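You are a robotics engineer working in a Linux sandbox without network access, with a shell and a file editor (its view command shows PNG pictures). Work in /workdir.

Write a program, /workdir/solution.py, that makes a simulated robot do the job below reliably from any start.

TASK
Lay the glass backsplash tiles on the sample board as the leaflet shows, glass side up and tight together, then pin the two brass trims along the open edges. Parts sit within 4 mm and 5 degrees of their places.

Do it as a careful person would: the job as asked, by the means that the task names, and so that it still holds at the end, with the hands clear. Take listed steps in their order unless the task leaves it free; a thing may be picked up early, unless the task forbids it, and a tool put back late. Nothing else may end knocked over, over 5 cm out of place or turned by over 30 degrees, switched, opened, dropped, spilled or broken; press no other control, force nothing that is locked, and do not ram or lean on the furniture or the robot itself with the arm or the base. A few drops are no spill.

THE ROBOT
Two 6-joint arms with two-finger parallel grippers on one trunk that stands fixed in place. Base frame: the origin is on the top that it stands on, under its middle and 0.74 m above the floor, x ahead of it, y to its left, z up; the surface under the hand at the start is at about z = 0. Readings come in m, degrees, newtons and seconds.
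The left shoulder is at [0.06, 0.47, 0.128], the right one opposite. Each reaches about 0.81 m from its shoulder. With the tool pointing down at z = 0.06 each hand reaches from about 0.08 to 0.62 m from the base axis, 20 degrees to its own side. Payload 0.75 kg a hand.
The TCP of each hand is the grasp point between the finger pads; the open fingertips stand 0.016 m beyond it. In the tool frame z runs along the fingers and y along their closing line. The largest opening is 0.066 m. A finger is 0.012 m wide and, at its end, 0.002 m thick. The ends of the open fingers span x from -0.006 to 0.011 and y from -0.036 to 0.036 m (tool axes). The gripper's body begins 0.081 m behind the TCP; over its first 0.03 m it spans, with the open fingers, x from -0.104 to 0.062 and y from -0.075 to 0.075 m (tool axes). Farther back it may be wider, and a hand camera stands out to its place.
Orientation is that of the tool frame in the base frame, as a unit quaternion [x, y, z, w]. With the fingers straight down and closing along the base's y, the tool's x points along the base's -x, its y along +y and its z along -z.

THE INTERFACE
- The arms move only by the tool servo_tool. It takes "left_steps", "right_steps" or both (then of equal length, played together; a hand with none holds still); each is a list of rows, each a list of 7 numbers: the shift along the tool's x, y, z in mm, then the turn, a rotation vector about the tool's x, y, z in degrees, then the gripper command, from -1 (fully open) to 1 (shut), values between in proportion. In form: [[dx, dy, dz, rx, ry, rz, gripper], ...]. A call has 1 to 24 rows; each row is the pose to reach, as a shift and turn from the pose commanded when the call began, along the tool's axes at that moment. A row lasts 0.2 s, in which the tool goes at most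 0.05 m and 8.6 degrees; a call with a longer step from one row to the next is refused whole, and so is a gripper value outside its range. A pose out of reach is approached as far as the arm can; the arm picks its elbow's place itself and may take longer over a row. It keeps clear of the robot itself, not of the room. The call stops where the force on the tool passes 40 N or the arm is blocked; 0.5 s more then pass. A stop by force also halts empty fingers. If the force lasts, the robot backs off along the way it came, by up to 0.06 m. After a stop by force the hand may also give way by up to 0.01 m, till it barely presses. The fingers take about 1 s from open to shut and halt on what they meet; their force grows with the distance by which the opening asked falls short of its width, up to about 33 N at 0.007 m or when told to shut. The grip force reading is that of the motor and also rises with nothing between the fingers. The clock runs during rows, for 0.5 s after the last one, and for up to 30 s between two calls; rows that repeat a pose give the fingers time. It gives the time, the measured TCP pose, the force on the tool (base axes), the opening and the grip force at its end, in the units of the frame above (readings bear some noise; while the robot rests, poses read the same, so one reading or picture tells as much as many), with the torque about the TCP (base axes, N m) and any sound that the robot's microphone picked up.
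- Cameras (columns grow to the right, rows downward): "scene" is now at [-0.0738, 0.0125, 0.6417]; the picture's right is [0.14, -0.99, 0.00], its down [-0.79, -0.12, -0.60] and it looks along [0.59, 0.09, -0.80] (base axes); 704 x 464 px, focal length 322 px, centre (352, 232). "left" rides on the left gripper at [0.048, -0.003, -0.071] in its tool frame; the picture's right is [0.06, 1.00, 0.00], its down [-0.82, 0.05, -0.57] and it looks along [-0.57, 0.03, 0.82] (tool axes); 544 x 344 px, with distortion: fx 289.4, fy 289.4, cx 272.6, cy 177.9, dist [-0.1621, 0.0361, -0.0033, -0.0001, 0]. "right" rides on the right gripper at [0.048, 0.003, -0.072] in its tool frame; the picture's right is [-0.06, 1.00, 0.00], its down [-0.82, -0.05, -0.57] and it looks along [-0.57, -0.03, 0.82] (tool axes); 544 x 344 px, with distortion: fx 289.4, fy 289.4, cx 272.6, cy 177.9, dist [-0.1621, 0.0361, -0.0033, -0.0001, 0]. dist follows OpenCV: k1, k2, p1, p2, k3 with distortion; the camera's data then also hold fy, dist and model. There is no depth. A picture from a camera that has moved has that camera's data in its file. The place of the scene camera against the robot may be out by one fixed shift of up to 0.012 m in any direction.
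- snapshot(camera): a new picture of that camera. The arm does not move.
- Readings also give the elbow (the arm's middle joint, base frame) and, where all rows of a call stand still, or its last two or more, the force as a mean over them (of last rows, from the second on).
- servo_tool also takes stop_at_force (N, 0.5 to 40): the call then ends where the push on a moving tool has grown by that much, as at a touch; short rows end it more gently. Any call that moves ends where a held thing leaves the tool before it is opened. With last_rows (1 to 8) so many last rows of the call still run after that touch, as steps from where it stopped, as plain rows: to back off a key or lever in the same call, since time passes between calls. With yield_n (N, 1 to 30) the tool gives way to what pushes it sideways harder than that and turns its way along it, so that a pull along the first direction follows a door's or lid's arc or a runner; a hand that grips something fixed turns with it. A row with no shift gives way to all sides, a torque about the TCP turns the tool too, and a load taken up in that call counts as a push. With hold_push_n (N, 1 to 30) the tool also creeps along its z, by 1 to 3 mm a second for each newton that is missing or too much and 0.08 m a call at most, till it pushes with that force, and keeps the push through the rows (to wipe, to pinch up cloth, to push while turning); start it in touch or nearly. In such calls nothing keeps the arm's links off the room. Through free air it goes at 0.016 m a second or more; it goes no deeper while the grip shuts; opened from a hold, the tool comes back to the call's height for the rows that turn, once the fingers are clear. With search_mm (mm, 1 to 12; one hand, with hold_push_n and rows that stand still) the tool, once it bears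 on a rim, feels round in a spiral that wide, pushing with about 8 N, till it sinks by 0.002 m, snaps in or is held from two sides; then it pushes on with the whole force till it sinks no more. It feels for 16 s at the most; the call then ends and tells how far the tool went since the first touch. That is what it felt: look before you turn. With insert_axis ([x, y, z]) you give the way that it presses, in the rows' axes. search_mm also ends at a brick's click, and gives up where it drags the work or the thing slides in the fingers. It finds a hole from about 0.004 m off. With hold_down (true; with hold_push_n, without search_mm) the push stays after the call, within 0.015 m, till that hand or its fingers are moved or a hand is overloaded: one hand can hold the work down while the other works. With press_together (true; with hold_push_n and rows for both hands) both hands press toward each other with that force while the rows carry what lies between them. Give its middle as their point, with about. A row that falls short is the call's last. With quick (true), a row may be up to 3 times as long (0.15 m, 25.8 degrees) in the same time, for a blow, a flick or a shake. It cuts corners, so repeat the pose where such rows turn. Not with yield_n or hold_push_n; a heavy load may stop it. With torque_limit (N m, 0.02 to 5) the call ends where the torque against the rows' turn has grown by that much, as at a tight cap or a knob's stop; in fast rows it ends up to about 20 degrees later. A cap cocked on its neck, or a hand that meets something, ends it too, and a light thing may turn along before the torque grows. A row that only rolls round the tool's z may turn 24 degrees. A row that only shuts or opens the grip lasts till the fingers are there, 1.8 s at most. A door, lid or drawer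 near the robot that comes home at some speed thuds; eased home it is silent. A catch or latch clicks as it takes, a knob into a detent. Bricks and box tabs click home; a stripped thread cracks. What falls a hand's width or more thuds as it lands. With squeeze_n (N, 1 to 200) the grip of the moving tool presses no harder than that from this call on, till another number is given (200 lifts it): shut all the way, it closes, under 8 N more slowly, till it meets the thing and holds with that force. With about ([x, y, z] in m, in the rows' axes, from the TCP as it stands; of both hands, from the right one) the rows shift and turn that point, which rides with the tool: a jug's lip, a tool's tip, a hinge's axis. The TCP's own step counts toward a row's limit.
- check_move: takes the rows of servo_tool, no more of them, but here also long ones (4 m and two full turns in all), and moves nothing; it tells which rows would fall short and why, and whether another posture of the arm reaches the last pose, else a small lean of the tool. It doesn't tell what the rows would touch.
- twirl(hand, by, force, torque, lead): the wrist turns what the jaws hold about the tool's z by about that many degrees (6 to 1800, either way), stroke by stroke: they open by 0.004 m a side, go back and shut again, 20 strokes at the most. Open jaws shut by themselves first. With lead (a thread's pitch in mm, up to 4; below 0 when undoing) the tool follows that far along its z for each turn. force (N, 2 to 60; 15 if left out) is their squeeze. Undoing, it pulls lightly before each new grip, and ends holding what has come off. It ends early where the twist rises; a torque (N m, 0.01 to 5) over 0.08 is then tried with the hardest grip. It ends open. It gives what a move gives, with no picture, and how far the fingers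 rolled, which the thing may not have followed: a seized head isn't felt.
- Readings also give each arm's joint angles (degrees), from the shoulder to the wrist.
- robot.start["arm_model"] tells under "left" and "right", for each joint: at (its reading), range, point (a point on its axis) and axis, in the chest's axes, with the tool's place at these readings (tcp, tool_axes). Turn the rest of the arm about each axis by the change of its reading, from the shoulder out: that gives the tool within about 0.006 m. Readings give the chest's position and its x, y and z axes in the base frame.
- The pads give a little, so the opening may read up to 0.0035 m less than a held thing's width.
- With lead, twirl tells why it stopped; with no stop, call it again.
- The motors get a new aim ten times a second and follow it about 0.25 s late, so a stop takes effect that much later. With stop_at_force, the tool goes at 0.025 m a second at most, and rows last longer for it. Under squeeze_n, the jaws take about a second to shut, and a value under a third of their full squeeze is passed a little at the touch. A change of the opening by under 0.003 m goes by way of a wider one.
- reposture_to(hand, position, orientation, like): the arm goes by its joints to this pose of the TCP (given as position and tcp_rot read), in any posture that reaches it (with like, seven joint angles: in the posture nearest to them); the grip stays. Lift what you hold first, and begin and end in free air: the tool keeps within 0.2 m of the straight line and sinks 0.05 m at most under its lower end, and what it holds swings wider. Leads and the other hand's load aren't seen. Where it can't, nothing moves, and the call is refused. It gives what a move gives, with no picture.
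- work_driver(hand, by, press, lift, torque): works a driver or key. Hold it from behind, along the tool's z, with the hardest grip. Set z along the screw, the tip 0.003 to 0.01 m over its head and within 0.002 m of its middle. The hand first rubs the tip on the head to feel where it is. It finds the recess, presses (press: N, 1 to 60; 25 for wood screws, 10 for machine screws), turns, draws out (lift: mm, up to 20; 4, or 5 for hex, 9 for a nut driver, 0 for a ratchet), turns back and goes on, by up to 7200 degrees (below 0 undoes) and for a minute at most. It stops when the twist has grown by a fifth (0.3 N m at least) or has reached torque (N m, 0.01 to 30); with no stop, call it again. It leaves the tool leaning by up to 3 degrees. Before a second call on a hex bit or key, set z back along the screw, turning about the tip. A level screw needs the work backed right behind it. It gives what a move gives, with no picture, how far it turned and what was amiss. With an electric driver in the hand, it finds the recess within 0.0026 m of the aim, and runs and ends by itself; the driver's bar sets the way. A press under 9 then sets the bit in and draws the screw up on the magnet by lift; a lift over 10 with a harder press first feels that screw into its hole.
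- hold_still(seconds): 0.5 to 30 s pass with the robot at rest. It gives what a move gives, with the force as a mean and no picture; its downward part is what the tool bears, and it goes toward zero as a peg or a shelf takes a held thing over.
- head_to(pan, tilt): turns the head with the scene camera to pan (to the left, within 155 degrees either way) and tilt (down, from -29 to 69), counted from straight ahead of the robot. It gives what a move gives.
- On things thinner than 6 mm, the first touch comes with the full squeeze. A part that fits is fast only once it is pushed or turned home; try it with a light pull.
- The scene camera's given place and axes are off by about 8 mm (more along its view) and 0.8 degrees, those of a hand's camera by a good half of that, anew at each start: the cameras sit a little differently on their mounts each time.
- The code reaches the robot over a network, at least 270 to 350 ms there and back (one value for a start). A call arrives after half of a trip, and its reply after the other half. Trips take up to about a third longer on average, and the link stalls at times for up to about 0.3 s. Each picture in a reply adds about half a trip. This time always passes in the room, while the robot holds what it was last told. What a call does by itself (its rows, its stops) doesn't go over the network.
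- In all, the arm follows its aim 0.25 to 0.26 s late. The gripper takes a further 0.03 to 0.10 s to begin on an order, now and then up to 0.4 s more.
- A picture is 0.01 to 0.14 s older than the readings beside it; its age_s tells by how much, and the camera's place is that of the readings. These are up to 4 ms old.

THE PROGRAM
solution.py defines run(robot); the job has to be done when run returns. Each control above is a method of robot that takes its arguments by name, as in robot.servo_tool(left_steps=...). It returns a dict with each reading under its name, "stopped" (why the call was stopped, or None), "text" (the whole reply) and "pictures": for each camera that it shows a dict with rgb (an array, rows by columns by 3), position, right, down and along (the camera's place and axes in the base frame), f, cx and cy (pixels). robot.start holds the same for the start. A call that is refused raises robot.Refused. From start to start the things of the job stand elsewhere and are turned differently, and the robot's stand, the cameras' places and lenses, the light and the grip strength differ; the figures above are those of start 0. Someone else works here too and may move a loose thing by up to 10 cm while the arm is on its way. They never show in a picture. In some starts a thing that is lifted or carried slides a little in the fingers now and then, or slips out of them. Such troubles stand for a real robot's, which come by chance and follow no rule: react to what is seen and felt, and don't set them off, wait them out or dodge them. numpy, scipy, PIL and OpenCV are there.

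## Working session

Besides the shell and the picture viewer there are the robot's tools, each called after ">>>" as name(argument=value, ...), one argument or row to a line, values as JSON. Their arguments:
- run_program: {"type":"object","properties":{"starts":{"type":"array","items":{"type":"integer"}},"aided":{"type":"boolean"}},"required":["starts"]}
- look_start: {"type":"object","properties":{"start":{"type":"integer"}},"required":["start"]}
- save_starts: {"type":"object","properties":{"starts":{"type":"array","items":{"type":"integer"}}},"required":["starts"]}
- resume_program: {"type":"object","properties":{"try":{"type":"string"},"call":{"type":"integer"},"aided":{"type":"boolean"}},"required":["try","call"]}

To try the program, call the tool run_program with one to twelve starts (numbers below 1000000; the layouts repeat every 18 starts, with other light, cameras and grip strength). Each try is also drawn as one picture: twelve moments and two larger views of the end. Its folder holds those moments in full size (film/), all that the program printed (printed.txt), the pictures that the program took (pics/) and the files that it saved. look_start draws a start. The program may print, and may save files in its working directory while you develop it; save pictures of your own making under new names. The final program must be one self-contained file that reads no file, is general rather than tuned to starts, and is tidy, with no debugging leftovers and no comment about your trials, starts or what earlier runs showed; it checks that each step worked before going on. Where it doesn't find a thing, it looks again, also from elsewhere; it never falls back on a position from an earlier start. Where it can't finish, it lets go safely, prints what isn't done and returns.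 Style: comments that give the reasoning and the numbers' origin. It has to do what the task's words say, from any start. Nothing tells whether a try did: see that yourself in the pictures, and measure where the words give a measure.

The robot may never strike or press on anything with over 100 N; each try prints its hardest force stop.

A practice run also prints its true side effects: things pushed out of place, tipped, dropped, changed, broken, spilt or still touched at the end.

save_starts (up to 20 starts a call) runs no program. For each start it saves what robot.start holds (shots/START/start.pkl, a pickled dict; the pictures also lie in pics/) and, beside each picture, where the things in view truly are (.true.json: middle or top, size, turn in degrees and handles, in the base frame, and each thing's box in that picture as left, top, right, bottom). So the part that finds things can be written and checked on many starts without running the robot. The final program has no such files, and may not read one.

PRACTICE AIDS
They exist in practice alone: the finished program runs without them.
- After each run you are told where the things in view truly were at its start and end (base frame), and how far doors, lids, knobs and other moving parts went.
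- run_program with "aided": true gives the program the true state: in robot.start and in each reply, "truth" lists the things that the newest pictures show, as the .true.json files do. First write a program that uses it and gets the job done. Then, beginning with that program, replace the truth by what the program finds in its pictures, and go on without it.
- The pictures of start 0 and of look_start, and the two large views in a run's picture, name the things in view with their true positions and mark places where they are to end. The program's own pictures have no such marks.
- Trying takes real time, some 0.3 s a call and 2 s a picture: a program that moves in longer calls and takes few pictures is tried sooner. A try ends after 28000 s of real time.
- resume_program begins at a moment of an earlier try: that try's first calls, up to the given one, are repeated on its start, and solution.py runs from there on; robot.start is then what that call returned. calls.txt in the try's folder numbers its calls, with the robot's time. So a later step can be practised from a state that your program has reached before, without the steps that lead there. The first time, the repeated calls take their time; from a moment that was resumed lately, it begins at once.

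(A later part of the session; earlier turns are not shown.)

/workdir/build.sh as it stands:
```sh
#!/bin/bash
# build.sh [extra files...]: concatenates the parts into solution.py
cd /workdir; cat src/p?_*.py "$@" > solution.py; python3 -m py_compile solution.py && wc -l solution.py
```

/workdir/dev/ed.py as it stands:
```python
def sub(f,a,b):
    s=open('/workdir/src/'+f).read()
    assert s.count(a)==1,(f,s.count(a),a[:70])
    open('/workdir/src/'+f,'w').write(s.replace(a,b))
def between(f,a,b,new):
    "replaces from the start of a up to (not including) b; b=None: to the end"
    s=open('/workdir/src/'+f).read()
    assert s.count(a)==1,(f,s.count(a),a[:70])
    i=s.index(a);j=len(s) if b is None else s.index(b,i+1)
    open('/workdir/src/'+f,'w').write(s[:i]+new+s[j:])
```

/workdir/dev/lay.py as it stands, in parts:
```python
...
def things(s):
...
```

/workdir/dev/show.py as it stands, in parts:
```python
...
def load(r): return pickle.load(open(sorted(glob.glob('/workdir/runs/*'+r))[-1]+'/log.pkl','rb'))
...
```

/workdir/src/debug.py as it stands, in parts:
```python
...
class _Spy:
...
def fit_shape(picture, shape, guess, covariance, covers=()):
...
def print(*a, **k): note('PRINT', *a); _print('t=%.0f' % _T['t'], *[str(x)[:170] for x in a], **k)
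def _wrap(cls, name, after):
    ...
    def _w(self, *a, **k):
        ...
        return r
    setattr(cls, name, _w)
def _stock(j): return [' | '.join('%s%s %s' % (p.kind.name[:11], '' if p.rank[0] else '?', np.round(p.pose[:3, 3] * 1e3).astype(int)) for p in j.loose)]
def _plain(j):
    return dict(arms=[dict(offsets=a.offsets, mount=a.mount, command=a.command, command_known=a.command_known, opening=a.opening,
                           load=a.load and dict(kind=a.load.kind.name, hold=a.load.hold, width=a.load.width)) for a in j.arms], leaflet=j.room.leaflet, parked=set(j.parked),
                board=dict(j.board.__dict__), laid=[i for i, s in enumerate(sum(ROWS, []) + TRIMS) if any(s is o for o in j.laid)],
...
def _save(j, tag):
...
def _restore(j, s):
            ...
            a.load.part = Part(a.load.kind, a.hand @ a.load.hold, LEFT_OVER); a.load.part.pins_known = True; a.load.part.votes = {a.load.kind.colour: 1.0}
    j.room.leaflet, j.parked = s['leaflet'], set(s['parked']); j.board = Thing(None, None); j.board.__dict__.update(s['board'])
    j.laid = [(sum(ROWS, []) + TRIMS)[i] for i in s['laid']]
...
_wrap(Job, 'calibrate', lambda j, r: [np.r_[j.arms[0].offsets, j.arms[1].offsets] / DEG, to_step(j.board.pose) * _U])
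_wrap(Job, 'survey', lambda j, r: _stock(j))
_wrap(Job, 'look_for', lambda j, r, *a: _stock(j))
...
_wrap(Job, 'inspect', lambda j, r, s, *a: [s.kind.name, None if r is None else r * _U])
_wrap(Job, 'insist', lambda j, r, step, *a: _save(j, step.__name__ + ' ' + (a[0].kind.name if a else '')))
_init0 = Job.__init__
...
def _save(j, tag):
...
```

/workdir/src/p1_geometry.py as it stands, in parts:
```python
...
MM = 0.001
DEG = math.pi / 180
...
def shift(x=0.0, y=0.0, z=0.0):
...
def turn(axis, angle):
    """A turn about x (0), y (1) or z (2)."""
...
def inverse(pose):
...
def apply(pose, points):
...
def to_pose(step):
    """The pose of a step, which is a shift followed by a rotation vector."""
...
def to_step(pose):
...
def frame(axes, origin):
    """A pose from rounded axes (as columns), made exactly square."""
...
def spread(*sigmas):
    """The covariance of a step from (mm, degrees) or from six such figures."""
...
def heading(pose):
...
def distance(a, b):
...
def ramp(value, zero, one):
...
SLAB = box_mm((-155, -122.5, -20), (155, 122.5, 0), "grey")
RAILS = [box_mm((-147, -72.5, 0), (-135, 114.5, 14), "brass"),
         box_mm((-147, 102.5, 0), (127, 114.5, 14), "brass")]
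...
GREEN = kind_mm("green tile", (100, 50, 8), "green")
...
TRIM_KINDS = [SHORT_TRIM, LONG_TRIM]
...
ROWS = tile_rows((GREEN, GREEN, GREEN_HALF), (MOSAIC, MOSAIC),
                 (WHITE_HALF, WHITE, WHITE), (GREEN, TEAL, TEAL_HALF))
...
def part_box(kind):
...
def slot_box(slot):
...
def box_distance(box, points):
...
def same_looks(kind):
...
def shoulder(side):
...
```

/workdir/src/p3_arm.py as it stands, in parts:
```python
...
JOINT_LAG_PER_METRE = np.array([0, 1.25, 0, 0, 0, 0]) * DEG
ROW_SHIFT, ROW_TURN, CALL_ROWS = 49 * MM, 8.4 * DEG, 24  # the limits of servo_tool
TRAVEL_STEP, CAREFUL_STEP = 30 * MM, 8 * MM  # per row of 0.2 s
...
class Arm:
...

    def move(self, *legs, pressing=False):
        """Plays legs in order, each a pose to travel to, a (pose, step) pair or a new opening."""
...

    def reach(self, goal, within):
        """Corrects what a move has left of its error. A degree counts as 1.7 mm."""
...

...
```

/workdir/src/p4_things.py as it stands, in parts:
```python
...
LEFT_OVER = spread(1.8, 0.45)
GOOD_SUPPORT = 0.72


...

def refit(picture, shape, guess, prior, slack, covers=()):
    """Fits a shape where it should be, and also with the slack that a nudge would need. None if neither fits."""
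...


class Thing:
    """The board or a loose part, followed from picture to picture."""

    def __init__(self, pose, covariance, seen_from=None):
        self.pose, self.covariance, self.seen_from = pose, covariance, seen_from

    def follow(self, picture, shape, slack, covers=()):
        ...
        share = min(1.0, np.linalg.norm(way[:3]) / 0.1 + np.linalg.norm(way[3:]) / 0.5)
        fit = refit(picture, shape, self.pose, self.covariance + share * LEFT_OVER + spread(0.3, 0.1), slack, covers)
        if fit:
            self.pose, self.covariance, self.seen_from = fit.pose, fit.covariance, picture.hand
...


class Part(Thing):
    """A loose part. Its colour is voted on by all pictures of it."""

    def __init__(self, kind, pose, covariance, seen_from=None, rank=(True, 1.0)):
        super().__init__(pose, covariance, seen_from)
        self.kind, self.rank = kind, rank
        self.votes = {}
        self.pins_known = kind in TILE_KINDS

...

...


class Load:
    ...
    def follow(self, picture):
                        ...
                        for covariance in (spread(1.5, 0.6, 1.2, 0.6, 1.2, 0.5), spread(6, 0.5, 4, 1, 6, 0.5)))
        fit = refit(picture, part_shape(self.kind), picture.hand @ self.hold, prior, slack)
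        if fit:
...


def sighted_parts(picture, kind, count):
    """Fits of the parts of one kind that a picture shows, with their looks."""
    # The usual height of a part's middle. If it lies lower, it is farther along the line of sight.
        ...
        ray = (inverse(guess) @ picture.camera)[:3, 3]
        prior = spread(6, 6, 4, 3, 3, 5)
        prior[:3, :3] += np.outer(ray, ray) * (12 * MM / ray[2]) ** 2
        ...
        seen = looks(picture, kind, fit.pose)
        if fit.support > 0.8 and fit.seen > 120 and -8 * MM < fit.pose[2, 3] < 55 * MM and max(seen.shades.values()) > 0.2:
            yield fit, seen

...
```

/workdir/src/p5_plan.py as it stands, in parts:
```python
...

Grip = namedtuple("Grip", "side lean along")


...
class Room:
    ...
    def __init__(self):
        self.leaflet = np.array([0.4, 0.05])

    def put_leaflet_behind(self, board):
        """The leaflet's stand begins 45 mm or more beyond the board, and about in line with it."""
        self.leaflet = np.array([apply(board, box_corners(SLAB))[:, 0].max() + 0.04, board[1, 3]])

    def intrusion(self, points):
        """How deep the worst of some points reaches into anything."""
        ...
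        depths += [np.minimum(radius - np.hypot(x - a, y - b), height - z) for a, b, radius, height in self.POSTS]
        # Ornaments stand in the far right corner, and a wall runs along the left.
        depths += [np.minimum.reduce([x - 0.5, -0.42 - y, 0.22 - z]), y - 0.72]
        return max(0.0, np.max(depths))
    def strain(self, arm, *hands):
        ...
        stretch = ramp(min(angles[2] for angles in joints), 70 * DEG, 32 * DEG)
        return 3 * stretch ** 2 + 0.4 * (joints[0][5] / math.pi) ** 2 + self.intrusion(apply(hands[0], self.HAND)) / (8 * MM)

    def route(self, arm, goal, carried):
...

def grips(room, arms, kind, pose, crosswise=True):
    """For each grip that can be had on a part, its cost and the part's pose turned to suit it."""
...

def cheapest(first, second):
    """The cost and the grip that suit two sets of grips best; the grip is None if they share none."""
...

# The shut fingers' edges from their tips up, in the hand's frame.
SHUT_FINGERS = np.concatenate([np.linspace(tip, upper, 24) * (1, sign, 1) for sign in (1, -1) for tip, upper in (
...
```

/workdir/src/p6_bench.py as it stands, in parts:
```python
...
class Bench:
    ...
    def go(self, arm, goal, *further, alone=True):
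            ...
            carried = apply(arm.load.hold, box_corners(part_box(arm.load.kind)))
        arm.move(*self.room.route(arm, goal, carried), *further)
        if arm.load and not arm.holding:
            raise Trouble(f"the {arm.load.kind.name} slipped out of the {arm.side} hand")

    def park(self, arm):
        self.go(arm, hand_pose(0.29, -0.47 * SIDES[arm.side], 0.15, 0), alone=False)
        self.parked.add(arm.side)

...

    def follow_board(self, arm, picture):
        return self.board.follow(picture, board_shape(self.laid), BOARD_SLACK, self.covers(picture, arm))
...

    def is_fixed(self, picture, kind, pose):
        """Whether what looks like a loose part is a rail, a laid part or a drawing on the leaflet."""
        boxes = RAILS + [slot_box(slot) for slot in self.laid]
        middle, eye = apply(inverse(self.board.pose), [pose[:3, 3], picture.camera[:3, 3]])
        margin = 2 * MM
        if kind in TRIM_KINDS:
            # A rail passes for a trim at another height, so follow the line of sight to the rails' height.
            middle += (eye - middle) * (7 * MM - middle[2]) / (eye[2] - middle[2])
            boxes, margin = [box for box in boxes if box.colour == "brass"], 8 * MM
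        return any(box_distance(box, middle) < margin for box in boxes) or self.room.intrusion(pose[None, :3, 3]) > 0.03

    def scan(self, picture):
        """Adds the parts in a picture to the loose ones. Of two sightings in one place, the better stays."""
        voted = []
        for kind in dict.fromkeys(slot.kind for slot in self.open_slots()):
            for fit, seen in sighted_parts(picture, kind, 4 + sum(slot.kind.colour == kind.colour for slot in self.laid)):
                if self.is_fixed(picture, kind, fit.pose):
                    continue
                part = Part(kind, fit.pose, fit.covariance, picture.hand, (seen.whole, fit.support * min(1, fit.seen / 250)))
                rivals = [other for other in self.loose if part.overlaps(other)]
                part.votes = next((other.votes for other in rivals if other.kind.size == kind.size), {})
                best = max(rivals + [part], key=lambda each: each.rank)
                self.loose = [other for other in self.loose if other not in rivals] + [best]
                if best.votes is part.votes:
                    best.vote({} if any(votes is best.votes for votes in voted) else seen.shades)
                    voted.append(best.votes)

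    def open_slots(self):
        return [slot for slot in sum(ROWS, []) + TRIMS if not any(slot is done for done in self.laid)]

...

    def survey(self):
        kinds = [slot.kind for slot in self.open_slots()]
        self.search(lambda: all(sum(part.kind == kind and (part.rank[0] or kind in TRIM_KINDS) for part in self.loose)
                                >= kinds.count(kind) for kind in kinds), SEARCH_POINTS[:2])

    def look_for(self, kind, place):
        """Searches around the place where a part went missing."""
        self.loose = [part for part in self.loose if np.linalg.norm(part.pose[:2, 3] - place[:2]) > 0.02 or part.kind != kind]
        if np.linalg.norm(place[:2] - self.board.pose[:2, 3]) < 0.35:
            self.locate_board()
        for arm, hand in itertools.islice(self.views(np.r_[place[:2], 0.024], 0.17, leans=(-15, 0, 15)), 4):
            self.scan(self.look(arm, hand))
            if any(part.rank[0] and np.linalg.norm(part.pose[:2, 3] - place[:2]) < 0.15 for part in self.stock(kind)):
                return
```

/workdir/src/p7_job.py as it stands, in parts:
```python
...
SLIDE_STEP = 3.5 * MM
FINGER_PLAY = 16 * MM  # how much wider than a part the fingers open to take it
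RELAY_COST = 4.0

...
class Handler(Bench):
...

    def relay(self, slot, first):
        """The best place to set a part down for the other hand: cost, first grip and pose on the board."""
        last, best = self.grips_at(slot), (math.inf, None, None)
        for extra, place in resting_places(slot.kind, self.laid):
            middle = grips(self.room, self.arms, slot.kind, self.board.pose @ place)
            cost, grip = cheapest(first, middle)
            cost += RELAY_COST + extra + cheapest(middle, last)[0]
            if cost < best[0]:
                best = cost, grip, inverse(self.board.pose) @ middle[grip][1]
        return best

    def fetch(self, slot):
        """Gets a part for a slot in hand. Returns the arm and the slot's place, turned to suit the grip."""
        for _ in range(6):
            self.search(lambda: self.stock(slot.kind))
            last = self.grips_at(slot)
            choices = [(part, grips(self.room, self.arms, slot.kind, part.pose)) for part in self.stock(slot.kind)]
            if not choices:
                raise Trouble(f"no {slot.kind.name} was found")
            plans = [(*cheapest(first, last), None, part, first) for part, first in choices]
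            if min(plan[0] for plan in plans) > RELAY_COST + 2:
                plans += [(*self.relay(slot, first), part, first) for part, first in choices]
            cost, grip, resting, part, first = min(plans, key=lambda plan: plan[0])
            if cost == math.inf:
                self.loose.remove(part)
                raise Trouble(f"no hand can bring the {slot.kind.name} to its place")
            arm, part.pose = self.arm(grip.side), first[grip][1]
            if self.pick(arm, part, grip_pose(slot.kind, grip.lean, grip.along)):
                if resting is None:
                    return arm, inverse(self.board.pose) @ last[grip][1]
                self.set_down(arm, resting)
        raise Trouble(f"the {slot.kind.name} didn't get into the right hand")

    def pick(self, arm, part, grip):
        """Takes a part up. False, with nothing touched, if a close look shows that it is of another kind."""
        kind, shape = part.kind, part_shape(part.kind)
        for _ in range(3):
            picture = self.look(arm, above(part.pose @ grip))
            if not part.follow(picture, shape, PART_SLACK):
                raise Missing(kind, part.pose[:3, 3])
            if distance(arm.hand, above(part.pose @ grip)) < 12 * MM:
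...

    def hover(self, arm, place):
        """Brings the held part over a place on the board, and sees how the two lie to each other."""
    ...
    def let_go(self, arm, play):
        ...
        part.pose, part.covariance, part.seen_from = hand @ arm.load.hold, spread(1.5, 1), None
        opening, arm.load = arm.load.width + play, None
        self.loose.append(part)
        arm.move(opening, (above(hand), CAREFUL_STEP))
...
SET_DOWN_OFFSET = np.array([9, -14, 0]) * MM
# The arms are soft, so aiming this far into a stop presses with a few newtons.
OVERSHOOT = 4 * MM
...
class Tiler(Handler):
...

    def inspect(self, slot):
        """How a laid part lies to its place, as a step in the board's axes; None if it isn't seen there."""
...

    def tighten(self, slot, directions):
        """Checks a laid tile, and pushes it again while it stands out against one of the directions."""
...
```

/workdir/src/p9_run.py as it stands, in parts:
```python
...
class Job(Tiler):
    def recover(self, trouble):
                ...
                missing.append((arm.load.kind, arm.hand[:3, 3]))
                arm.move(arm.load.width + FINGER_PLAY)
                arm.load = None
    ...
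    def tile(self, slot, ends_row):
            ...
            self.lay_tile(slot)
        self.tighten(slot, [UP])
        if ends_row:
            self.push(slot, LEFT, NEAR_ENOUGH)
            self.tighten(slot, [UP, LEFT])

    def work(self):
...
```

```bash
cd /workdir && export OMP_NUM_THREADS=1 && python3 - <<'E'
exec(open('/workdir/dev/ed.py').read())
# ---- arm
sub('p3_arm.py','''ROW_SHIFT, ROW_TURN''','''# The joints give like springs (N m per radian, measured by pressing on the table).
JOINT_STIFFNESS = np.array([143, 380, 380, 80, 240, 10])
ROW_SHIFT, ROW_TURN''')
between('p3_arm.py','    def move(self','    def reach','''    def give(self, joints, force):
        """How far beyond the joints their command must lie for the hand to push with a force."""
        place = forward(self.side, joints)[:3, 3]
        levers = [(forward(self.side, joints + 1e-6 * step)[:3, 3] - place) / 1e-6 for step in np.eye(6)]
        return np.array(levers) @ force / JOINT_STIFFNESS

    def move(self, *legs, pressing=False, force=None):
        """Plays legs in order, each a pose to travel to, a (pose, step) pair or a new opening.

        With a force, the hand ends by pushing with it. Merely aiming beyond a stop
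        would push askew, as the arm is four times softer sideways than along its reach.
        """
        legs = [(leg, TRAVEL_STEP) if isinstance(leg, np.ndarray) else leg for leg in legs]
        joints, rows = self.joints, []
        for leg, following in zip(legs, legs[1:] + [None]):
            if not isinstance(leg, tuple):
                self.opening = leg
                rows.append((rows[-1][0] if rows else self.command, leg))
                continue
            goal, step = leg
            lag = JOINT_LAG + JOINT_LAG_PER_METRE * np.linalg.norm(goal[:3, 3] - shoulder(self.side))
            for ahead in self.line(joints, goal, step):
                lead = lag * np.clip((ahead - joints) / (0.04 * DEG), -1, 1)
                rows.append((self._tool(ahead + lead), self.opening))
                joints = ahead
            if following is None and force is not None:
                rows += [(self._tool(joints + lead + share * self.give(joints, force)), self.opening) for share in (0.35, 0.7, 1, 1)]
            elif not isinstance(following, tuple) or following[1] < step:
                # The joints need 0.4 s to catch up. Then the command falls back
                # to where they are, or they would slowly creep on toward it.
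                rows += [rows[-1]] * 2 + [(self._tool(joints), self.opening)]
        stopped = self.play(rows)
        if stopped:
            raise Trouble(f"the {self.side} arm {stopped}")
        if not pressing and force is None:
            # The robot doesn't tell its command, but in free air the reading now shows it.
            drift = to_step(inverse(self.command) @ self.reading)
            self.command = self.command @ to_pose(drift * (0.6 if self.command_known else 1))
            self.command_known = True

''')
# ---- things
sub('p4_things.py','GOOD_SUPPORT = 0.72\n','''# The share of an outline that has to lie on edges. Chance fits are more likely the
# wider the search; a part's fit may be weaker, as its colour is checked too.
SURE_SUPPORT, GOOD_SUPPORT, FAIR_SUPPORT = 0.8, 0.72, 0.6
''')
between('p4_things.py','def refit','class Thing','''def refit(picture, shape, guess, prior, slack, covers=(), least=GOOD_SUPPORT):
    """Fits a shape where it should be, and also with the slack that a nudge would need. None if neither fits."""
    near, far = (fit_shape(picture, shape, guess, prior + more, covers) for more in (0, slack))
    fit = far if far.support > max(near.support + 0.05, least + 0.1) else near
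    return fit if fit.support > least and fit.seen > 60 else None


''')
sub('p4_things.py','''    """The board or a loose part, followed from picture to picture."""
''','''    """The board or a loose part, followed from picture to picture."""

    least_support = GOOD_SUPPORT
''')
sub('p4_things.py','''        fit = refit(picture, shape, self.pose, self.covariance + share * LEFT_OVER + spread(0.3, 0.1), slack, covers)
''','''        prior = self.covariance + share * LEFT_OVER + spread(0.3, 0.1)
        fit = refit(picture, shape, self.pose, prior, slack, covers, self.least_support)
''')
sub('p4_things.py','''    """A loose part. Its colour is voted on by all pictures of it."""
''','''    """A loose part. Its colour is voted on by all pictures of it."""

    least_support = FAIR_SUPPORT
''')
sub('p4_things.py','''        self.votes = {}
''','''        self.votes, self.astray = {}, False
''')
sub('p4_things.py','''def sighted_parts(picture, kind, count):
    """Fits of the parts of one kind that a picture shows, with their looks."""''','''def sighted_parts(picture, kind, count, tilt):
    """Fits of the parts of one kind that a picture shows, with their looks. They may lie tilted by about tilt degrees."""''')
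sub('p4_things.py','prior = spread(6, 6, 4, 3, 3, 5)','prior = spread(6, 6, 4, tilt, tilt, 5)')
sub('p4_things.py','if fit.support > 0.8 and fit.seen > 120','if fit.support > SURE_SUPPORT and fit.seen > 120')
sub('p4_things.py','''picture.hand @ self.hold, prior, slack)''','''picture.hand @ self.hold, prior, slack, least=FAIR_SUPPORT)''')
# ---- plan
sub('p5_plan.py','''        self.leaflet = np.array([0.4, 0.05])
''','''        self.leaflet = np.array([0.4, 0.05])
        self.left_wall = 0.59  # it can't be nearer than the left arm's foot allows
        self.snags = []
''')
sub('p5_plan.py','''    def intrusion(self, points):''','''    def find_left_wall(self, picture):
        """The wall lies at least as far out as the table's wood is seen to go."""
        ys = np.arange(self.left_wall, 0.85, 5 * MM)
        points = np.array([[(x, y, 0) for x in np.arange(0.15, 0.7, 10 * MM)] for y in ys])
        pixels = picture.pixels(points)
        shown = picture.shows(pixels) & (np.linalg.norm(points - picture.camera[:3, 3], axis=2) < 0.5)
        wood = (sample(picture.colours["wood"], pixels) * shown).sum(1)
        self.left_wall = ys[wood > np.maximum(6, shown.sum(1) / 2)].max(initial=self.left_wall)

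    def intrusion(self, points):''')
sub('p5_plan.py','''        # Ornaments stand in the far right corner, and a wall runs along the left.
        depths += [np.minimum.reduce([x - 0.5, -0.42 - y, 0.22 - z]), y - 0.72]''','''        # Ornaments stand in the far right corner; walls run along the back and the left.
        depths += [np.minimum.reduce([x - 0.5, -0.42 - y, 0.22 - z]), x - 0.76, y - self.left_wall + 15 * MM]''')
sub('p5_plan.py','''        return 3 * stretch ** 2 + 0.4 * (joints[0][5] / math.pi) ** 2 + self.intrusion(apply(hands[0], self.HAND)) / (8 * MM)
''','''        # Where a hand has met something before, it likely would again.
        snags = sum(distance(hands[0], snag) < 7 * MM and abs(hands[0][:3, 1] @ snag[:3, 1]) > 0.9 for snag in self.snags)
        return (3 * stretch ** 2 + 0.4 * (joints[0][5] / math.pi) ** 2 + 6 * snags
                + self.intrusion(apply(hands[0], self.HAND)) / (8 * MM))
''')
between('p5_plan.py','def grips(','def cheapest','''def finger_play(obstacles, kind, pose, grip):
    """How much wider than a part the fingers can open without meeting any (box, pose); 0 if they have no room."""
    width = np.abs(grip[:3, 1]) @ kind.size
    for play in FINGER_PLAYS:
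        # Heights are known to about 3 mm, so the finger's last 3 mm are left out.
        finger = np.array([(x, y, -z) for x in (-7, 0, 7) for y, z in ((-2, 3), (3, 3), (5.5, 8), (8, 13))]) * MM
        points = apply(pose @ grip, np.r_[on_finger(finger, width + play, 1), on_finger(finger, width + play, -1)])
        if all(box_distance(box, apply(inverse(place), points)).min() > 0 for box, place in obstacles):
            return play
    return 0.0


def grips(room, arms, kind, pose, crosswise=True, obstacles=(), among=None):
    """For each grip that can be had on a part, its cost and the part's pose turned to suit it."""
    found = {}
    turns = same_looks(kind) if crosswise else same_looks(GREEN)
    # Off its middle a part tends to turn in the fingers, so that is a last resort.
    offset = min(25 * MM, kind.size[0] / 5)
    for along in (0.0, -offset, offset):
        plays = [finger_play(obstacles, kind, pose @ turned, grip_pose(kind, 0, along)) for turned in turns]
        for arm, lean in itertools.product(arms, LEANS):
            grip, local = Grip(arm.side, lean, along), grip_pose(kind, lean, along)
            if np.linalg.norm(pose[:3, 3] - shoulder(arm.side)) > 0.74 or (among and grip not in among):
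                continue
            cost, index = min((room.strain(arm, pose @ turned @ local, above(pose @ turned @ local)) + CRAMPED[plays[index]], index)
                              for index, turned in enumerate(turns))
            if cost < math.inf:
                found[grip] = cost + (lean / (35 * DEG)) ** 2 + 1.7 * abs(along) / offset, pose @ turns[index]
    return found


''')
sub('p5_plan.py','''
Grip = namedtuple''','''# How much wider than a part the fingers open to take it, and what less room costs.
FINGER_PLAYS = [16 * MM, 8 * MM]
CRAMPED = dict(zip(FINGER_PLAYS + [0.0], (0, 2, 20)))

Grip = namedtuple''')
between('p5_plan.py','# The shut fingers\' edges',None,'''# A finger's near and far edge from its tip up, in the hand's frame.
FINGER_SIDES = np.r_[np.linspace((4.9, 0, 0), (14.1, 0, -46), 24), np.linspace((-4.9, 0, 0), (-21.5, 0, -46), 24)] * MM
PUSH_HEIGHT, PUSH_RUN_UP = 2 * MM, 9 * MM


def pushing_poses(direction):
    """Ways for both fingertips to touch a tile's edge at the origin from behind a direction, as (cost, hand).

    Two fingertips side by side push a tile square, where one would let it jam askew.
    """
    for sign, lean in itertools.product((1, -1), LEANS):
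        hand = hand_pose(0, 0, 0, math.atan2(sign * direction[1], sign * direction[0]), lean)
        points = apply(hand, FINGER_SIDES)
        points[:, 2] += (raised := PUSH_HEIGHT - points[:, 2].min())
        ahead = (points[points[:, 2] < 8 * MM] @ direction).max()
        # Fingers that hang over the tile press it down more than they push it.
        overhang = (points[points[:, 2] < 20 * MM] @ direction).max() - ahead
        # Facing the tile, the camera sees the rails behind it.
        cost = (lean / (35 * DEG)) ** 2 + 2 * ramp(overhang, 5 * MM, 10 * MM) + 0.5 * (sign < 0)
        yield cost, shift(*(-ahead * direction + (0, 0, raised))) @ hand


''')
# ---- bench
sub('p6_bench.py','''        arm.move(*self.room.route(arm, goal, carried), *further)
''','''        try:
            arm.move(*self.room.route(arm, goal, carried), *further)
        except Trouble:
            if not arm.load:
                self.room.snags.append(goal)
            raise
''')
sub('p6_bench.py','''    def follow_board(self''','''    def obstacles(self, part):
        """What may be in the way of fingers that take a part, as (box, pose)."""
        boxes = RAILS + [slot_box(slot) for slot in self.laid]
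        if box_distance(SLAB, (inverse(self.board.pose) @ part.pose)[:3, 3] * (1, 1, 0)) > 0:
            boxes.append(SLAB)
        return ([(box, self.board.pose) for box in boxes]
                + [(part_box(other.kind), other.pose) for other in self.loose if other is not part])

    def follow_board(self''')
between('p6_bench.py','    def is_fixed','    def open_slots','''    def is_fixed(self, picture, kind, pose):
        """Whether what looks like a loose part is a rail, a laid part or a drawing on the leaflet."""
        boxes = RAILS + [slot_box(slot) for slot in self.laid]
        middle, eye = apply(inverse(self.board.pose), [pose[:3, 3], picture.camera[:3, 3]])
        # A part's height is unsure, so follow the line of sight to where it would lie on the board.
        middle += (eye - middle) * (kind.size[2] / 2 - middle[2]) / (eye[2] - middle[2])
        margin = 8 * MM if kind in TRIM_KINDS else 2 * MM
        return (any(box.colour == kind.colour and box_distance(box, middle) < margin for box in boxes)
                and (kind in TRIM_KINDS or abs(math.sin(2 * heading(inverse(self.board.pose) @ pose))) < 0.15)
                or self.room.intrusion(pose[None, :3, 3]) > 0.03)

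    def scan(self, picture, tilt=3):
        """Adds the parts in a picture to the loose ones. Of two sightings in one place, the better stays."""
        self.room.find_left_wall(picture)
        voted = []
        for kind in dict.fromkeys(slot.kind for slot in self.open_slots()):
            for fit, seen in sighted_parts(picture, kind, 4 + sum(slot.kind.colour == kind.colour for slot in self.laid), tilt):
                if self.is_fixed(picture, kind, fit.pose):
                    continue
                part = Part(kind, fit.pose, fit.covariance, picture.hand, (seen.whole, fit.support * min(1, fit.seen / 250)))
                rivals = [other for other in self.loose if part.overlaps(other)]
                part.votes = next((other.votes for other in rivals if other.kind.size == kind.size), {})
                best = max(rivals + [part], key=lambda each: each.rank)
                self.loose = [other for other in self.loose if other not in rivals] + [best]
                if best.votes is part.votes:
                    best.vote({} if any(votes is best.votes for votes in voted) else seen.shades)
                    voted.append(best.votes)

''')
between('p6_bench.py','    def survey',None,'''    def survey(self):
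        self.search(lambda: False, SEARCH_POINTS[:1])

    def look_for(self, kind, place):
        """Searches around the place where a part went missing. It may have fallen, and moved others."""
        def reach(part):
            return np.linalg.norm(part.pose[:2, 3] - place[:2])

        others = [part for part in self.loose if part.kind == kind and reach(part) > 0.02]
        self.loose = [part for part in self.loose if reach(part) > 0.12]
        if np.linalg.norm(place[:2] - self.board.pose[:2, 3]) < 0.35:
            self.locate_board()
        for arm, hand in itertools.islice(self.views(np.r_[place[:2], 0.024], 0.16, leans=(-15, 0, 15)), 4):
            self.scan(self.look(arm, hand), tilt=9)
            new = [part for part in self.stock(kind) if all(distance(part.pose, other.pose) > 0.015 for other in others)]
            if new:
                min(new, key=reach).astray = True
                if new[0].rank[0]:
                    return


''')
# ---- job
sub('p7_job.py','''FINGER_PLAY = 16 * MM  # how much wider than a part the fingers open to take it
''','')
between('p7_job.py','    def relay(','    def hover','''    def relay(self, slot, first):
        """The best place to set a part down for the other hand: cost, first grip and pose on the board."""
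        last, best = self.grips_at(slot), (math.inf, None, None)
        among = [grip for each in (first, last) for grip in sorted(each, key=lambda grip: each[grip][0])[:8]]
        for extra, place in resting_places(slot.kind, self.laid):
            middle = grips(self.room, self.arms, slot.kind, self.board.pose @ place, among=among)
            cost, grip = cheapest(first, middle)
            cost += RELAY_COST + extra + cheapest(middle, last)[0]
            if cost < best[0]:
                best = cost, grip, inverse(self.board.pose) @ middle[grip][1]
        return best

    def fetch(self, slot):
        """Gets a part for a slot in hand. Returns the arm and the slot's place, turned to suit the grip."""
        for _ in range(6):
            self.search(lambda: self.stock(slot.kind))
            last = self.grips_at(slot)
            # A part that has gone astray may lie on others or in the way, so it goes first.
            parts = [part for part in self.stock(slot.kind) if part.astray] or self.stock(slot.kind)
            choices = [(part, grips(self.room, self.arms, slot.kind, part.pose, obstacles=self.obstacles(part))) for part in parts]
            if not choices:
                raise Trouble(f"no {slot.kind.name} was found")
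            plans = [(*cheapest(first, last), None, part, first) for part, first in choices]
            if min(plan[0] for plan in plans) > RELAY_COST + 2:
                plans += [(*self.relay(slot, first), part, first) for part, first in choices if first]
            cost, grip, resting, part, first = min(plans, key=lambda plan: plan[0])
            if cost == math.inf:
                self.loose.remove(part)
                raise Trouble(f"no hand can bring the {slot.kind.name} to its place")
            arm, part.pose = self.arm(grip.side), first[grip][1]
            if self.pick(arm, part, grip_pose(slot.kind, grip.lean, grip.along)):
                if resting is None:
                    return arm, inverse(self.board.pose) @ last[grip][1]
                self.set_down(arm, resting)
        raise Trouble(f"the {slot.kind.name} didn't get into the right hand")

    def pick(self, arm, part, grip):
        """Takes a part up. False, with nothing touched, if a close look calls for another plan."""
        kind, shape = part.kind, part_shape(part.kind)
        planned = finger_play(self.obstacles(part), kind, part.pose, grip)
        for _ in range(3):
            picture = self.look(arm, above(part.pose @ grip))
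            if not part.follow(picture, shape, PART_SLACK):
                raise Missing(kind, part.pose[:3, 3])
            if distance(arm.hand, above(part.pose @ grip)) < 12 * MM:
                break
        seen = looks(picture, kind, part.pose)
        if max(seen.shades.values()) < 0.15 or (seen.runs_on and part.rank[0]):
            raise Missing(kind, part.pose[:3, 3])
        part.vote(seen.shades)
        play = finger_play(self.obstacles(part), kind, part.pose, grip)
        if part.kind != kind or (planned and not play) or arm.solve(part.pose @ grip, SAFE_LEEWAY / 2) is None:
            return False
        # A last look from just over the part takes out the error that the way down has brought.
        arm.opening = np.abs(grip[:3, 1]) @ kind.size + max(play, FINGER_PLAYS[-1])
        arm.move(part.pose @ shift(z=kind.size[2] + 6 * MM) @ grip)
        if not part.follow(arm.picture(), shape, spread(2, 1)):
            raise Missing(kind, part.pose[:3, 3])
        self.descend(arm, part.pose @ grip)
        hand = arm.hand
        arm.move(0.0, pressing=True)
        self.loose.remove(part)
        arm.load = Load(part, hand)
        if not arm.holding:
            self.room.snags.append(hand)
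            raise Trouble(f"the fingers shut to {arm.gap / MM:.0f} mm on the {kind.name}")
        arm.move((above(hand), CAREFUL_STEP))
        return True

    def descend(self, arm, goal):
        """Brings the fingertips the last bit down, and makes sure that they got there."""
        for _ in range(3):
            arm.move((goal, CAREFUL_STEP), pressing=True)
            miss = arm.hand[:3, 3] - goal[:3, 3]
            if miss[2] > 4.5 * MM or (miss[2] < 1.2 * MM and np.linalg.norm(miss[:2]) < 2.5 * MM):
                break
        if miss[2] > 3.5 * MM:
            self.room.snags.append(goal)
            raise Trouble(f"the {arm.side} fingers came down on something")

''')
between('p7_job.py','# The arms are soft, so aiming','    def inspect','''# A push aims this far past the place, for the hand's error, and adds a force
# that moves three tiles but not the board. A little of it holds the tile in its corner.
OVERSHOOT, PUSH_FORCE, CORNER_FORCE = 1.5 * MM, 3.0, 0.8
TIGHT, NEAR_ENOUGH = 1.1 * MM, 3 * MM


class Tiler(Handler):

    def lay_tile(self, slot):
        arm, place = self.fetch(slot)
        self.hover(arm, shift(*SET_DOWN_OFFSET) @ place)
        self.lower(arm, shift(*SET_DOWN_OFFSET) @ place)
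        against = shift(-OVERSHOOT, SET_DOWN_OFFSET[1], -0.5 * MM) @ place
        arm.move((self.board.pose @ against @ inverse(arm.load.hold), SLIDE_STEP), force=self.board.pose[:3, :3] @ LEFT * PUSH_FORCE)
        # At ease again, the fingers won't jerk the tile as they open.
        arm.move((arm.hand, SLIDE_STEP), pressing=True)
        part = self.let_go(arm, 6 * MM)
        self.push(slot, UP, -SET_DOWN_OFFSET[1])
        self.loose.remove(part)
        self.laid.append(slot)

    def push(self, slot, direction, gap):
        """Pushes a tile that lies gap short of its place home with both fingertips."""
        edge = (slot.place[:3, 3] - direction * slot.kind.size / 2) * (1, 1, 0)
        aside = UP + LEFT - direction

        def at(hand, back):
            return self.board.pose @ shift(*(edge - back * direction)) @ hand

        start = gap + PUSH_RUN_UP
        cost, arm, hand = min(((extra + self.room.strain(arm, at(hand, start), at(hand, 0), above(at(hand, start)), above(at(hand, 0)))
                                + self.effort(arm, at(hand, start)), arm, hand)
                               for arm in self.arms for extra, hand in pushing_poses(direction)), key=lambda option: option[0])
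        if cost == math.inf:
            raise Trouble(f"no hand reaches behind the {slot.kind.name}")
        if not self.follow_board(arm, self.look(arm, above(at(hand, start)))):
            self.locate_board()
            self.go(arm, above(at(hand, start)))
        # The fingers widen upward, so they stay 14 mm inside the tile's corners and thus off the rails.
        arm.opening = np.clip(np.abs(aside) @ slot.kind.size - 28 * MM, 7 * MM, 50 * MM)
        arm.move(shift(z=15 * MM) @ at(hand, start))
        self.descend(arm, at(hand, start))
        arm.move((at(hand, -OVERSHOOT), SLIDE_STEP), force=self.board.pose[:3, :3] @ (PUSH_FORCE * direction + CORNER_FORCE * aside))
        arm.move((at(hand, 6 * MM), SLIDE_STEP), (above(at(hand, 6 * MM)), CAREFUL_STEP))

''')
between('p7_job.py','    def tighten',None,'''    def tighten(self, slot):
        """Checks a laid tile, and pushes it again while one of its corners stands out."""
        for pushes in range(4):
            error = self.inspect(slot)
            if error is None or error[2] > 2.2 * MM or np.abs(error[3:]).max() > 12 * DEG:
                self.laid = [other for other in self.laid if other is not slot]
                raise Missing(slot.kind, apply(self.board.pose, slot.place[:3, 3]))
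            gap, direction = max(((-error[:3] @ direction + abs(error[5]) * side / 4, direction)
                                  for direction, side in zip((UP, LEFT), slot.kind.size)), key=lambda option: option[0])
            if gap < TIGHT + pushes * 0.4 * MM or pushes == 3:
                break
            self.push(slot, direction, gap)
        if gap > NEAR_ENOUGH:
            raise Trouble(f"the {slot.kind.name} stays {gap / MM:.0f} mm from its place")


''')
sub('p9_run.py','arm.load.width + FINGER_PLAY)','arm.load.width + FINGER_PLAYS[0])')
sub('p9_run.py','''        self.tighten(slot, [UP])
        if ends_row:
            self.push(slot, LEFT, NEAR_ENOUGH)
            self.tighten(slot, [UP, LEFT])
''','''        self.tighten(slot)
        if ends_row:
            self.push(slot, LEFT, NEAR_ENOUGH)
            self.tighten(slot)
''')
sub('debug.py',"leaflet=j.room.leaflet,","leaflet=j.room.leaflet, wall=j.room.left_wall,")
sub('debug.py',"j.board = Thing(None, None);","j.room.left_wall = s.get('wall', 0.63); j.board = Thing(None, None);")
sub('debug.py',"lambda j, r, step, *a: _save(j, step.__name__ + ' ' + (a[0].kind.name if a else ''))","lambda j, r, step, *a: _save(j, step.__name__ + ' ' + (a[0].kind.name if a else ''))")
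sub('debug.py',"    setattr(cls, name, _w)","    _w.__name__ = name; setattr(cls, name, _w)")
sub('debug.py',"_wrap(Job, 'survey', lambda j, r: _stock(j))","_wrap(Job, 'survey', lambda j, r: ['wall %.3f' % j.room.left_wall] + _stock(j))")
E
./build.sh src/debug.py; cat dev/tplan.py; cat dev/lay.py | head -30
```

```text
1859 solution.py
exec(open('/workdir/dev/t.py').read())
from lay import things
class A(Arm):
    def __init__(s,side): s.side=side;s.offsets=np.zeros(6)
arms=[A(s) for s in SIDES]
for s in range(18):
    th=things(s);b=[t for t in th if t['name']=='sample board'][0];room=Room();t0=time.process_time()
    B=shift(*b['centre'][:2],0.02)@turn(2,b['yaw']*DEG);room.put_leaflet_behind(B);laid=[];line=[]
    for slot in sum(ROWS,[])+TRIMS:
        k=slot.kind;goal=grips(room,arms,k,B@slot.place,False);best=[]
        for t in th:
            if t['name']!=k.name: continue
            src=grips(room,arms,k,truepose(t));c,g=cheapest(src,goal);lab=g and '%s%d%s'%(g.side[0],g.lean/DEG,'o' if g.along else '')
            if c>6:
                for e,P in resting_places(k,laid):
                    mid=grips(room,arms,k,B@P);c1,g1=cheapest(src,mid);c2,g2=cheapest(mid,goal)
                    if 4+e+c1+c2<c: c=4+e+c1+c2;lab='%s%d>%s>%s%d'%(g1.side[0],g1.lean/DEG,'T' if e else 'B',g2.side[0],g2.lean/DEG)
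            best.append((c,str(lab),id(t)))
        laid.append(slot)
        if not best: line.append('?');continue
        c,lab,i=min(best);th=[t for t in th if id(t)!=i];line.append('%s(%.0f)'%(lab,c))
    ps=[]
    for slot in sum(ROWS,[]):
        for d in ((0,1,0),(-1,0,0)):
            d=np.array(d,float)
            if d[0] and not any(r[-1] is slot for r in ROWS): continue
            c=slot.place[:3,3]-d*np.array(slot.kind.size)/2;c[2]=0
            ps.append(min(e+room.strain(a,B@shift(*c)@H,above(B@shift(*(c-d*.025))@H)) for a in arms for e,H in pushing_poses(d)))
    print(s,' '.join(line),'push max %.1f'%max(ps),'%.0fs'%(time.process_time()-t0))
import json,glob
def things(s):
    out=[]
    for f in sorted(glob.glob(f'/workdir/shots/{s}/pics/*.true.json')):
        for t in json.load(open(f))['things']:
            if not any(o['name']==t['name'] and o['centre']==t['centre'] for o in out): out.append(t)
    return out
if __name__=='__main__':
    for s in range(18):
        th=things(s);L=[]
        for n,k in (('sample board','B'),('tile board','TL'),('trim board','TR'),('long brass trim','LT'),('short brass trim','ST')):
            for t in th:
                if t['name']==n: L.append(f"{k}({t['centre'][0]*1000:.0f},{t['centre'][1]*1000:.0f},{t['centre'][2]*1000:.0f};{t['yaw']:.0f}"+(f";t{t['tilt']}" if t['tilt'] else '')+")")
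        print(s,len(th),' '.join(L))
```

```bash
cd /workdir && export OMP_NUM_THREADS=1 && python3 - <<'E'
exec(open('/workdir/dev/ed.py').read())
sub('p7_job.py','''        opening, arm.load = arm.load.width + play, None
''','''        opening, arm.load, part.astray = arm.load.width + play, None, True
''')
E
./build.sh src/debug.py; python3 - <<'E'
exec(open('/workdir/dev/t.py').read())
from lay import things
class A(Arm):
    def __init__(s,side): s.side=side;s.offsets=np.zeros(6)
arms=[A(s) for s in SIDES]
for s in range(18):
    th=things(s);b=[t for t in th if t['name']=='sample board'][0];room=Room()
    B=shift(*b['centre'][:2],0.02)@turn(2,b['yaw']*DEG);room.put_leaflet_behind(B);out=[]
    for d in (UP,LEFT):
        ps=[]
        for slot in sum(ROWS,[]):
            c=slot.place[:3,3]-d*np.array(slot.kind.size)/2;c[2]=0
            ps.append(min(e+room.strain(a,B@shift(*(c-d*.023))@H,B@shift(*c)@H,above(B@shift(*(c-d*.023))@H),above(B@shift(*c)@H)) for a in arms for e,H in pushing_poses(d)))
        out.append(' '.join('%.0f'%x for x in ps))
    print(s,b['centre'][:2],b['yaw'],' | '.join(out))
E
```

```text
1859 solution.py
0 [0.367, 0.111] -79.0 0 0 1 0 0 0 0 0 0 0 0 | 0 2 2 0 1 0 0 1 0 0 0
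1 [0.313, 0.116] -94.0 0 0 0 0 0 0 0 0 0 0 0 | 0 1 0 0 0 0 0 0 0 0 0
2 [0.386, 0.012] -91.0 0 1 0 0 0 0 0 0 0 0 0 | 3 1 0 1 0 0 0 0 0 0 0
3 [0.315, 0.076] -166.0 0 0 0 0 0 0 0 0 0 0 0 | 0 0 0 0 0 0 0 0 0 0 0
4 [0.302, 0.061] -98.0 0 0 0 0 0 0 0 0 0 0 0 | 0 0 0 0 0 0 0 0 0 0 0
5 [0.35, 0.096] -86.0 0 0 1 0 0 0 0 0 0 0 0 | 0 1 1 0 0 0 0 0 0 0 0
6 [0.379, 0.07] -6.0 0 0 1 0 1 0 0 1 0 0 1 | 0 1 1 0 2 0 1 3 1 3 5
7 [0.305, 0.076] 9.0 0 0 0 0 0 0 0 1 0 0 1 | 0 0 0 0 0 0 0 0 0 1 2
8 [0.33, -0.065] -90.0 0 0 0 0 0 0 0 0 0 0 0 | 0 0 0 0 0 0 0 0 0 0 0
9 [0.344, 0.001] 175.0 1 0 0 1 0 1 0 0 0 0 0 | 0 0 0 0 0 1 0 0 0 0 0
10 [0.409, 0.051] -86.0 0 1 1 0 1 0 0 0 0 0 0 | 2 2 1 1 0 0 1 0 0 0 0
11 [0.322, 0.055] -85.0 0 0 0 0 0 0 0 0 0 0 0 | 0 1 0 0 0 0 0 0 0 0 0
12 [0.302, 0.107] -4.0 0 0 0 0 0 0 0 0 0 0 1 | 0 0 0 0 0 0 0 0 0 0 1
13 [0.288, 0.045] 88.0 0 0 0 0 0 0 1 0 1 0 0 | 0 0 0 0 0 0 0 0 0 0 0
14 [0.251, 0.063] -166.0 0 0 0 0 0 0 0 0 0 0 0 | 0 0 1 0 0 0 0 0 0 0 1
15 [0.371, 0.106] 90.0 0 0 0 1 0 2 1 0 3 1 0 | 0 0 0 0 0 0 0 0 0 0 0
16 [0.347, 0.159] -86.0 0 0 0 0 0 0 0 0 0 0 0 | 0 1 1 0 1 0 0 1 0 0 0
17 [0.31, 0.061] -16.0 0 0 0 0 0 0 0 0 0 0 0 | 0 0 1 0 1 0 0 2 0 1 2
```

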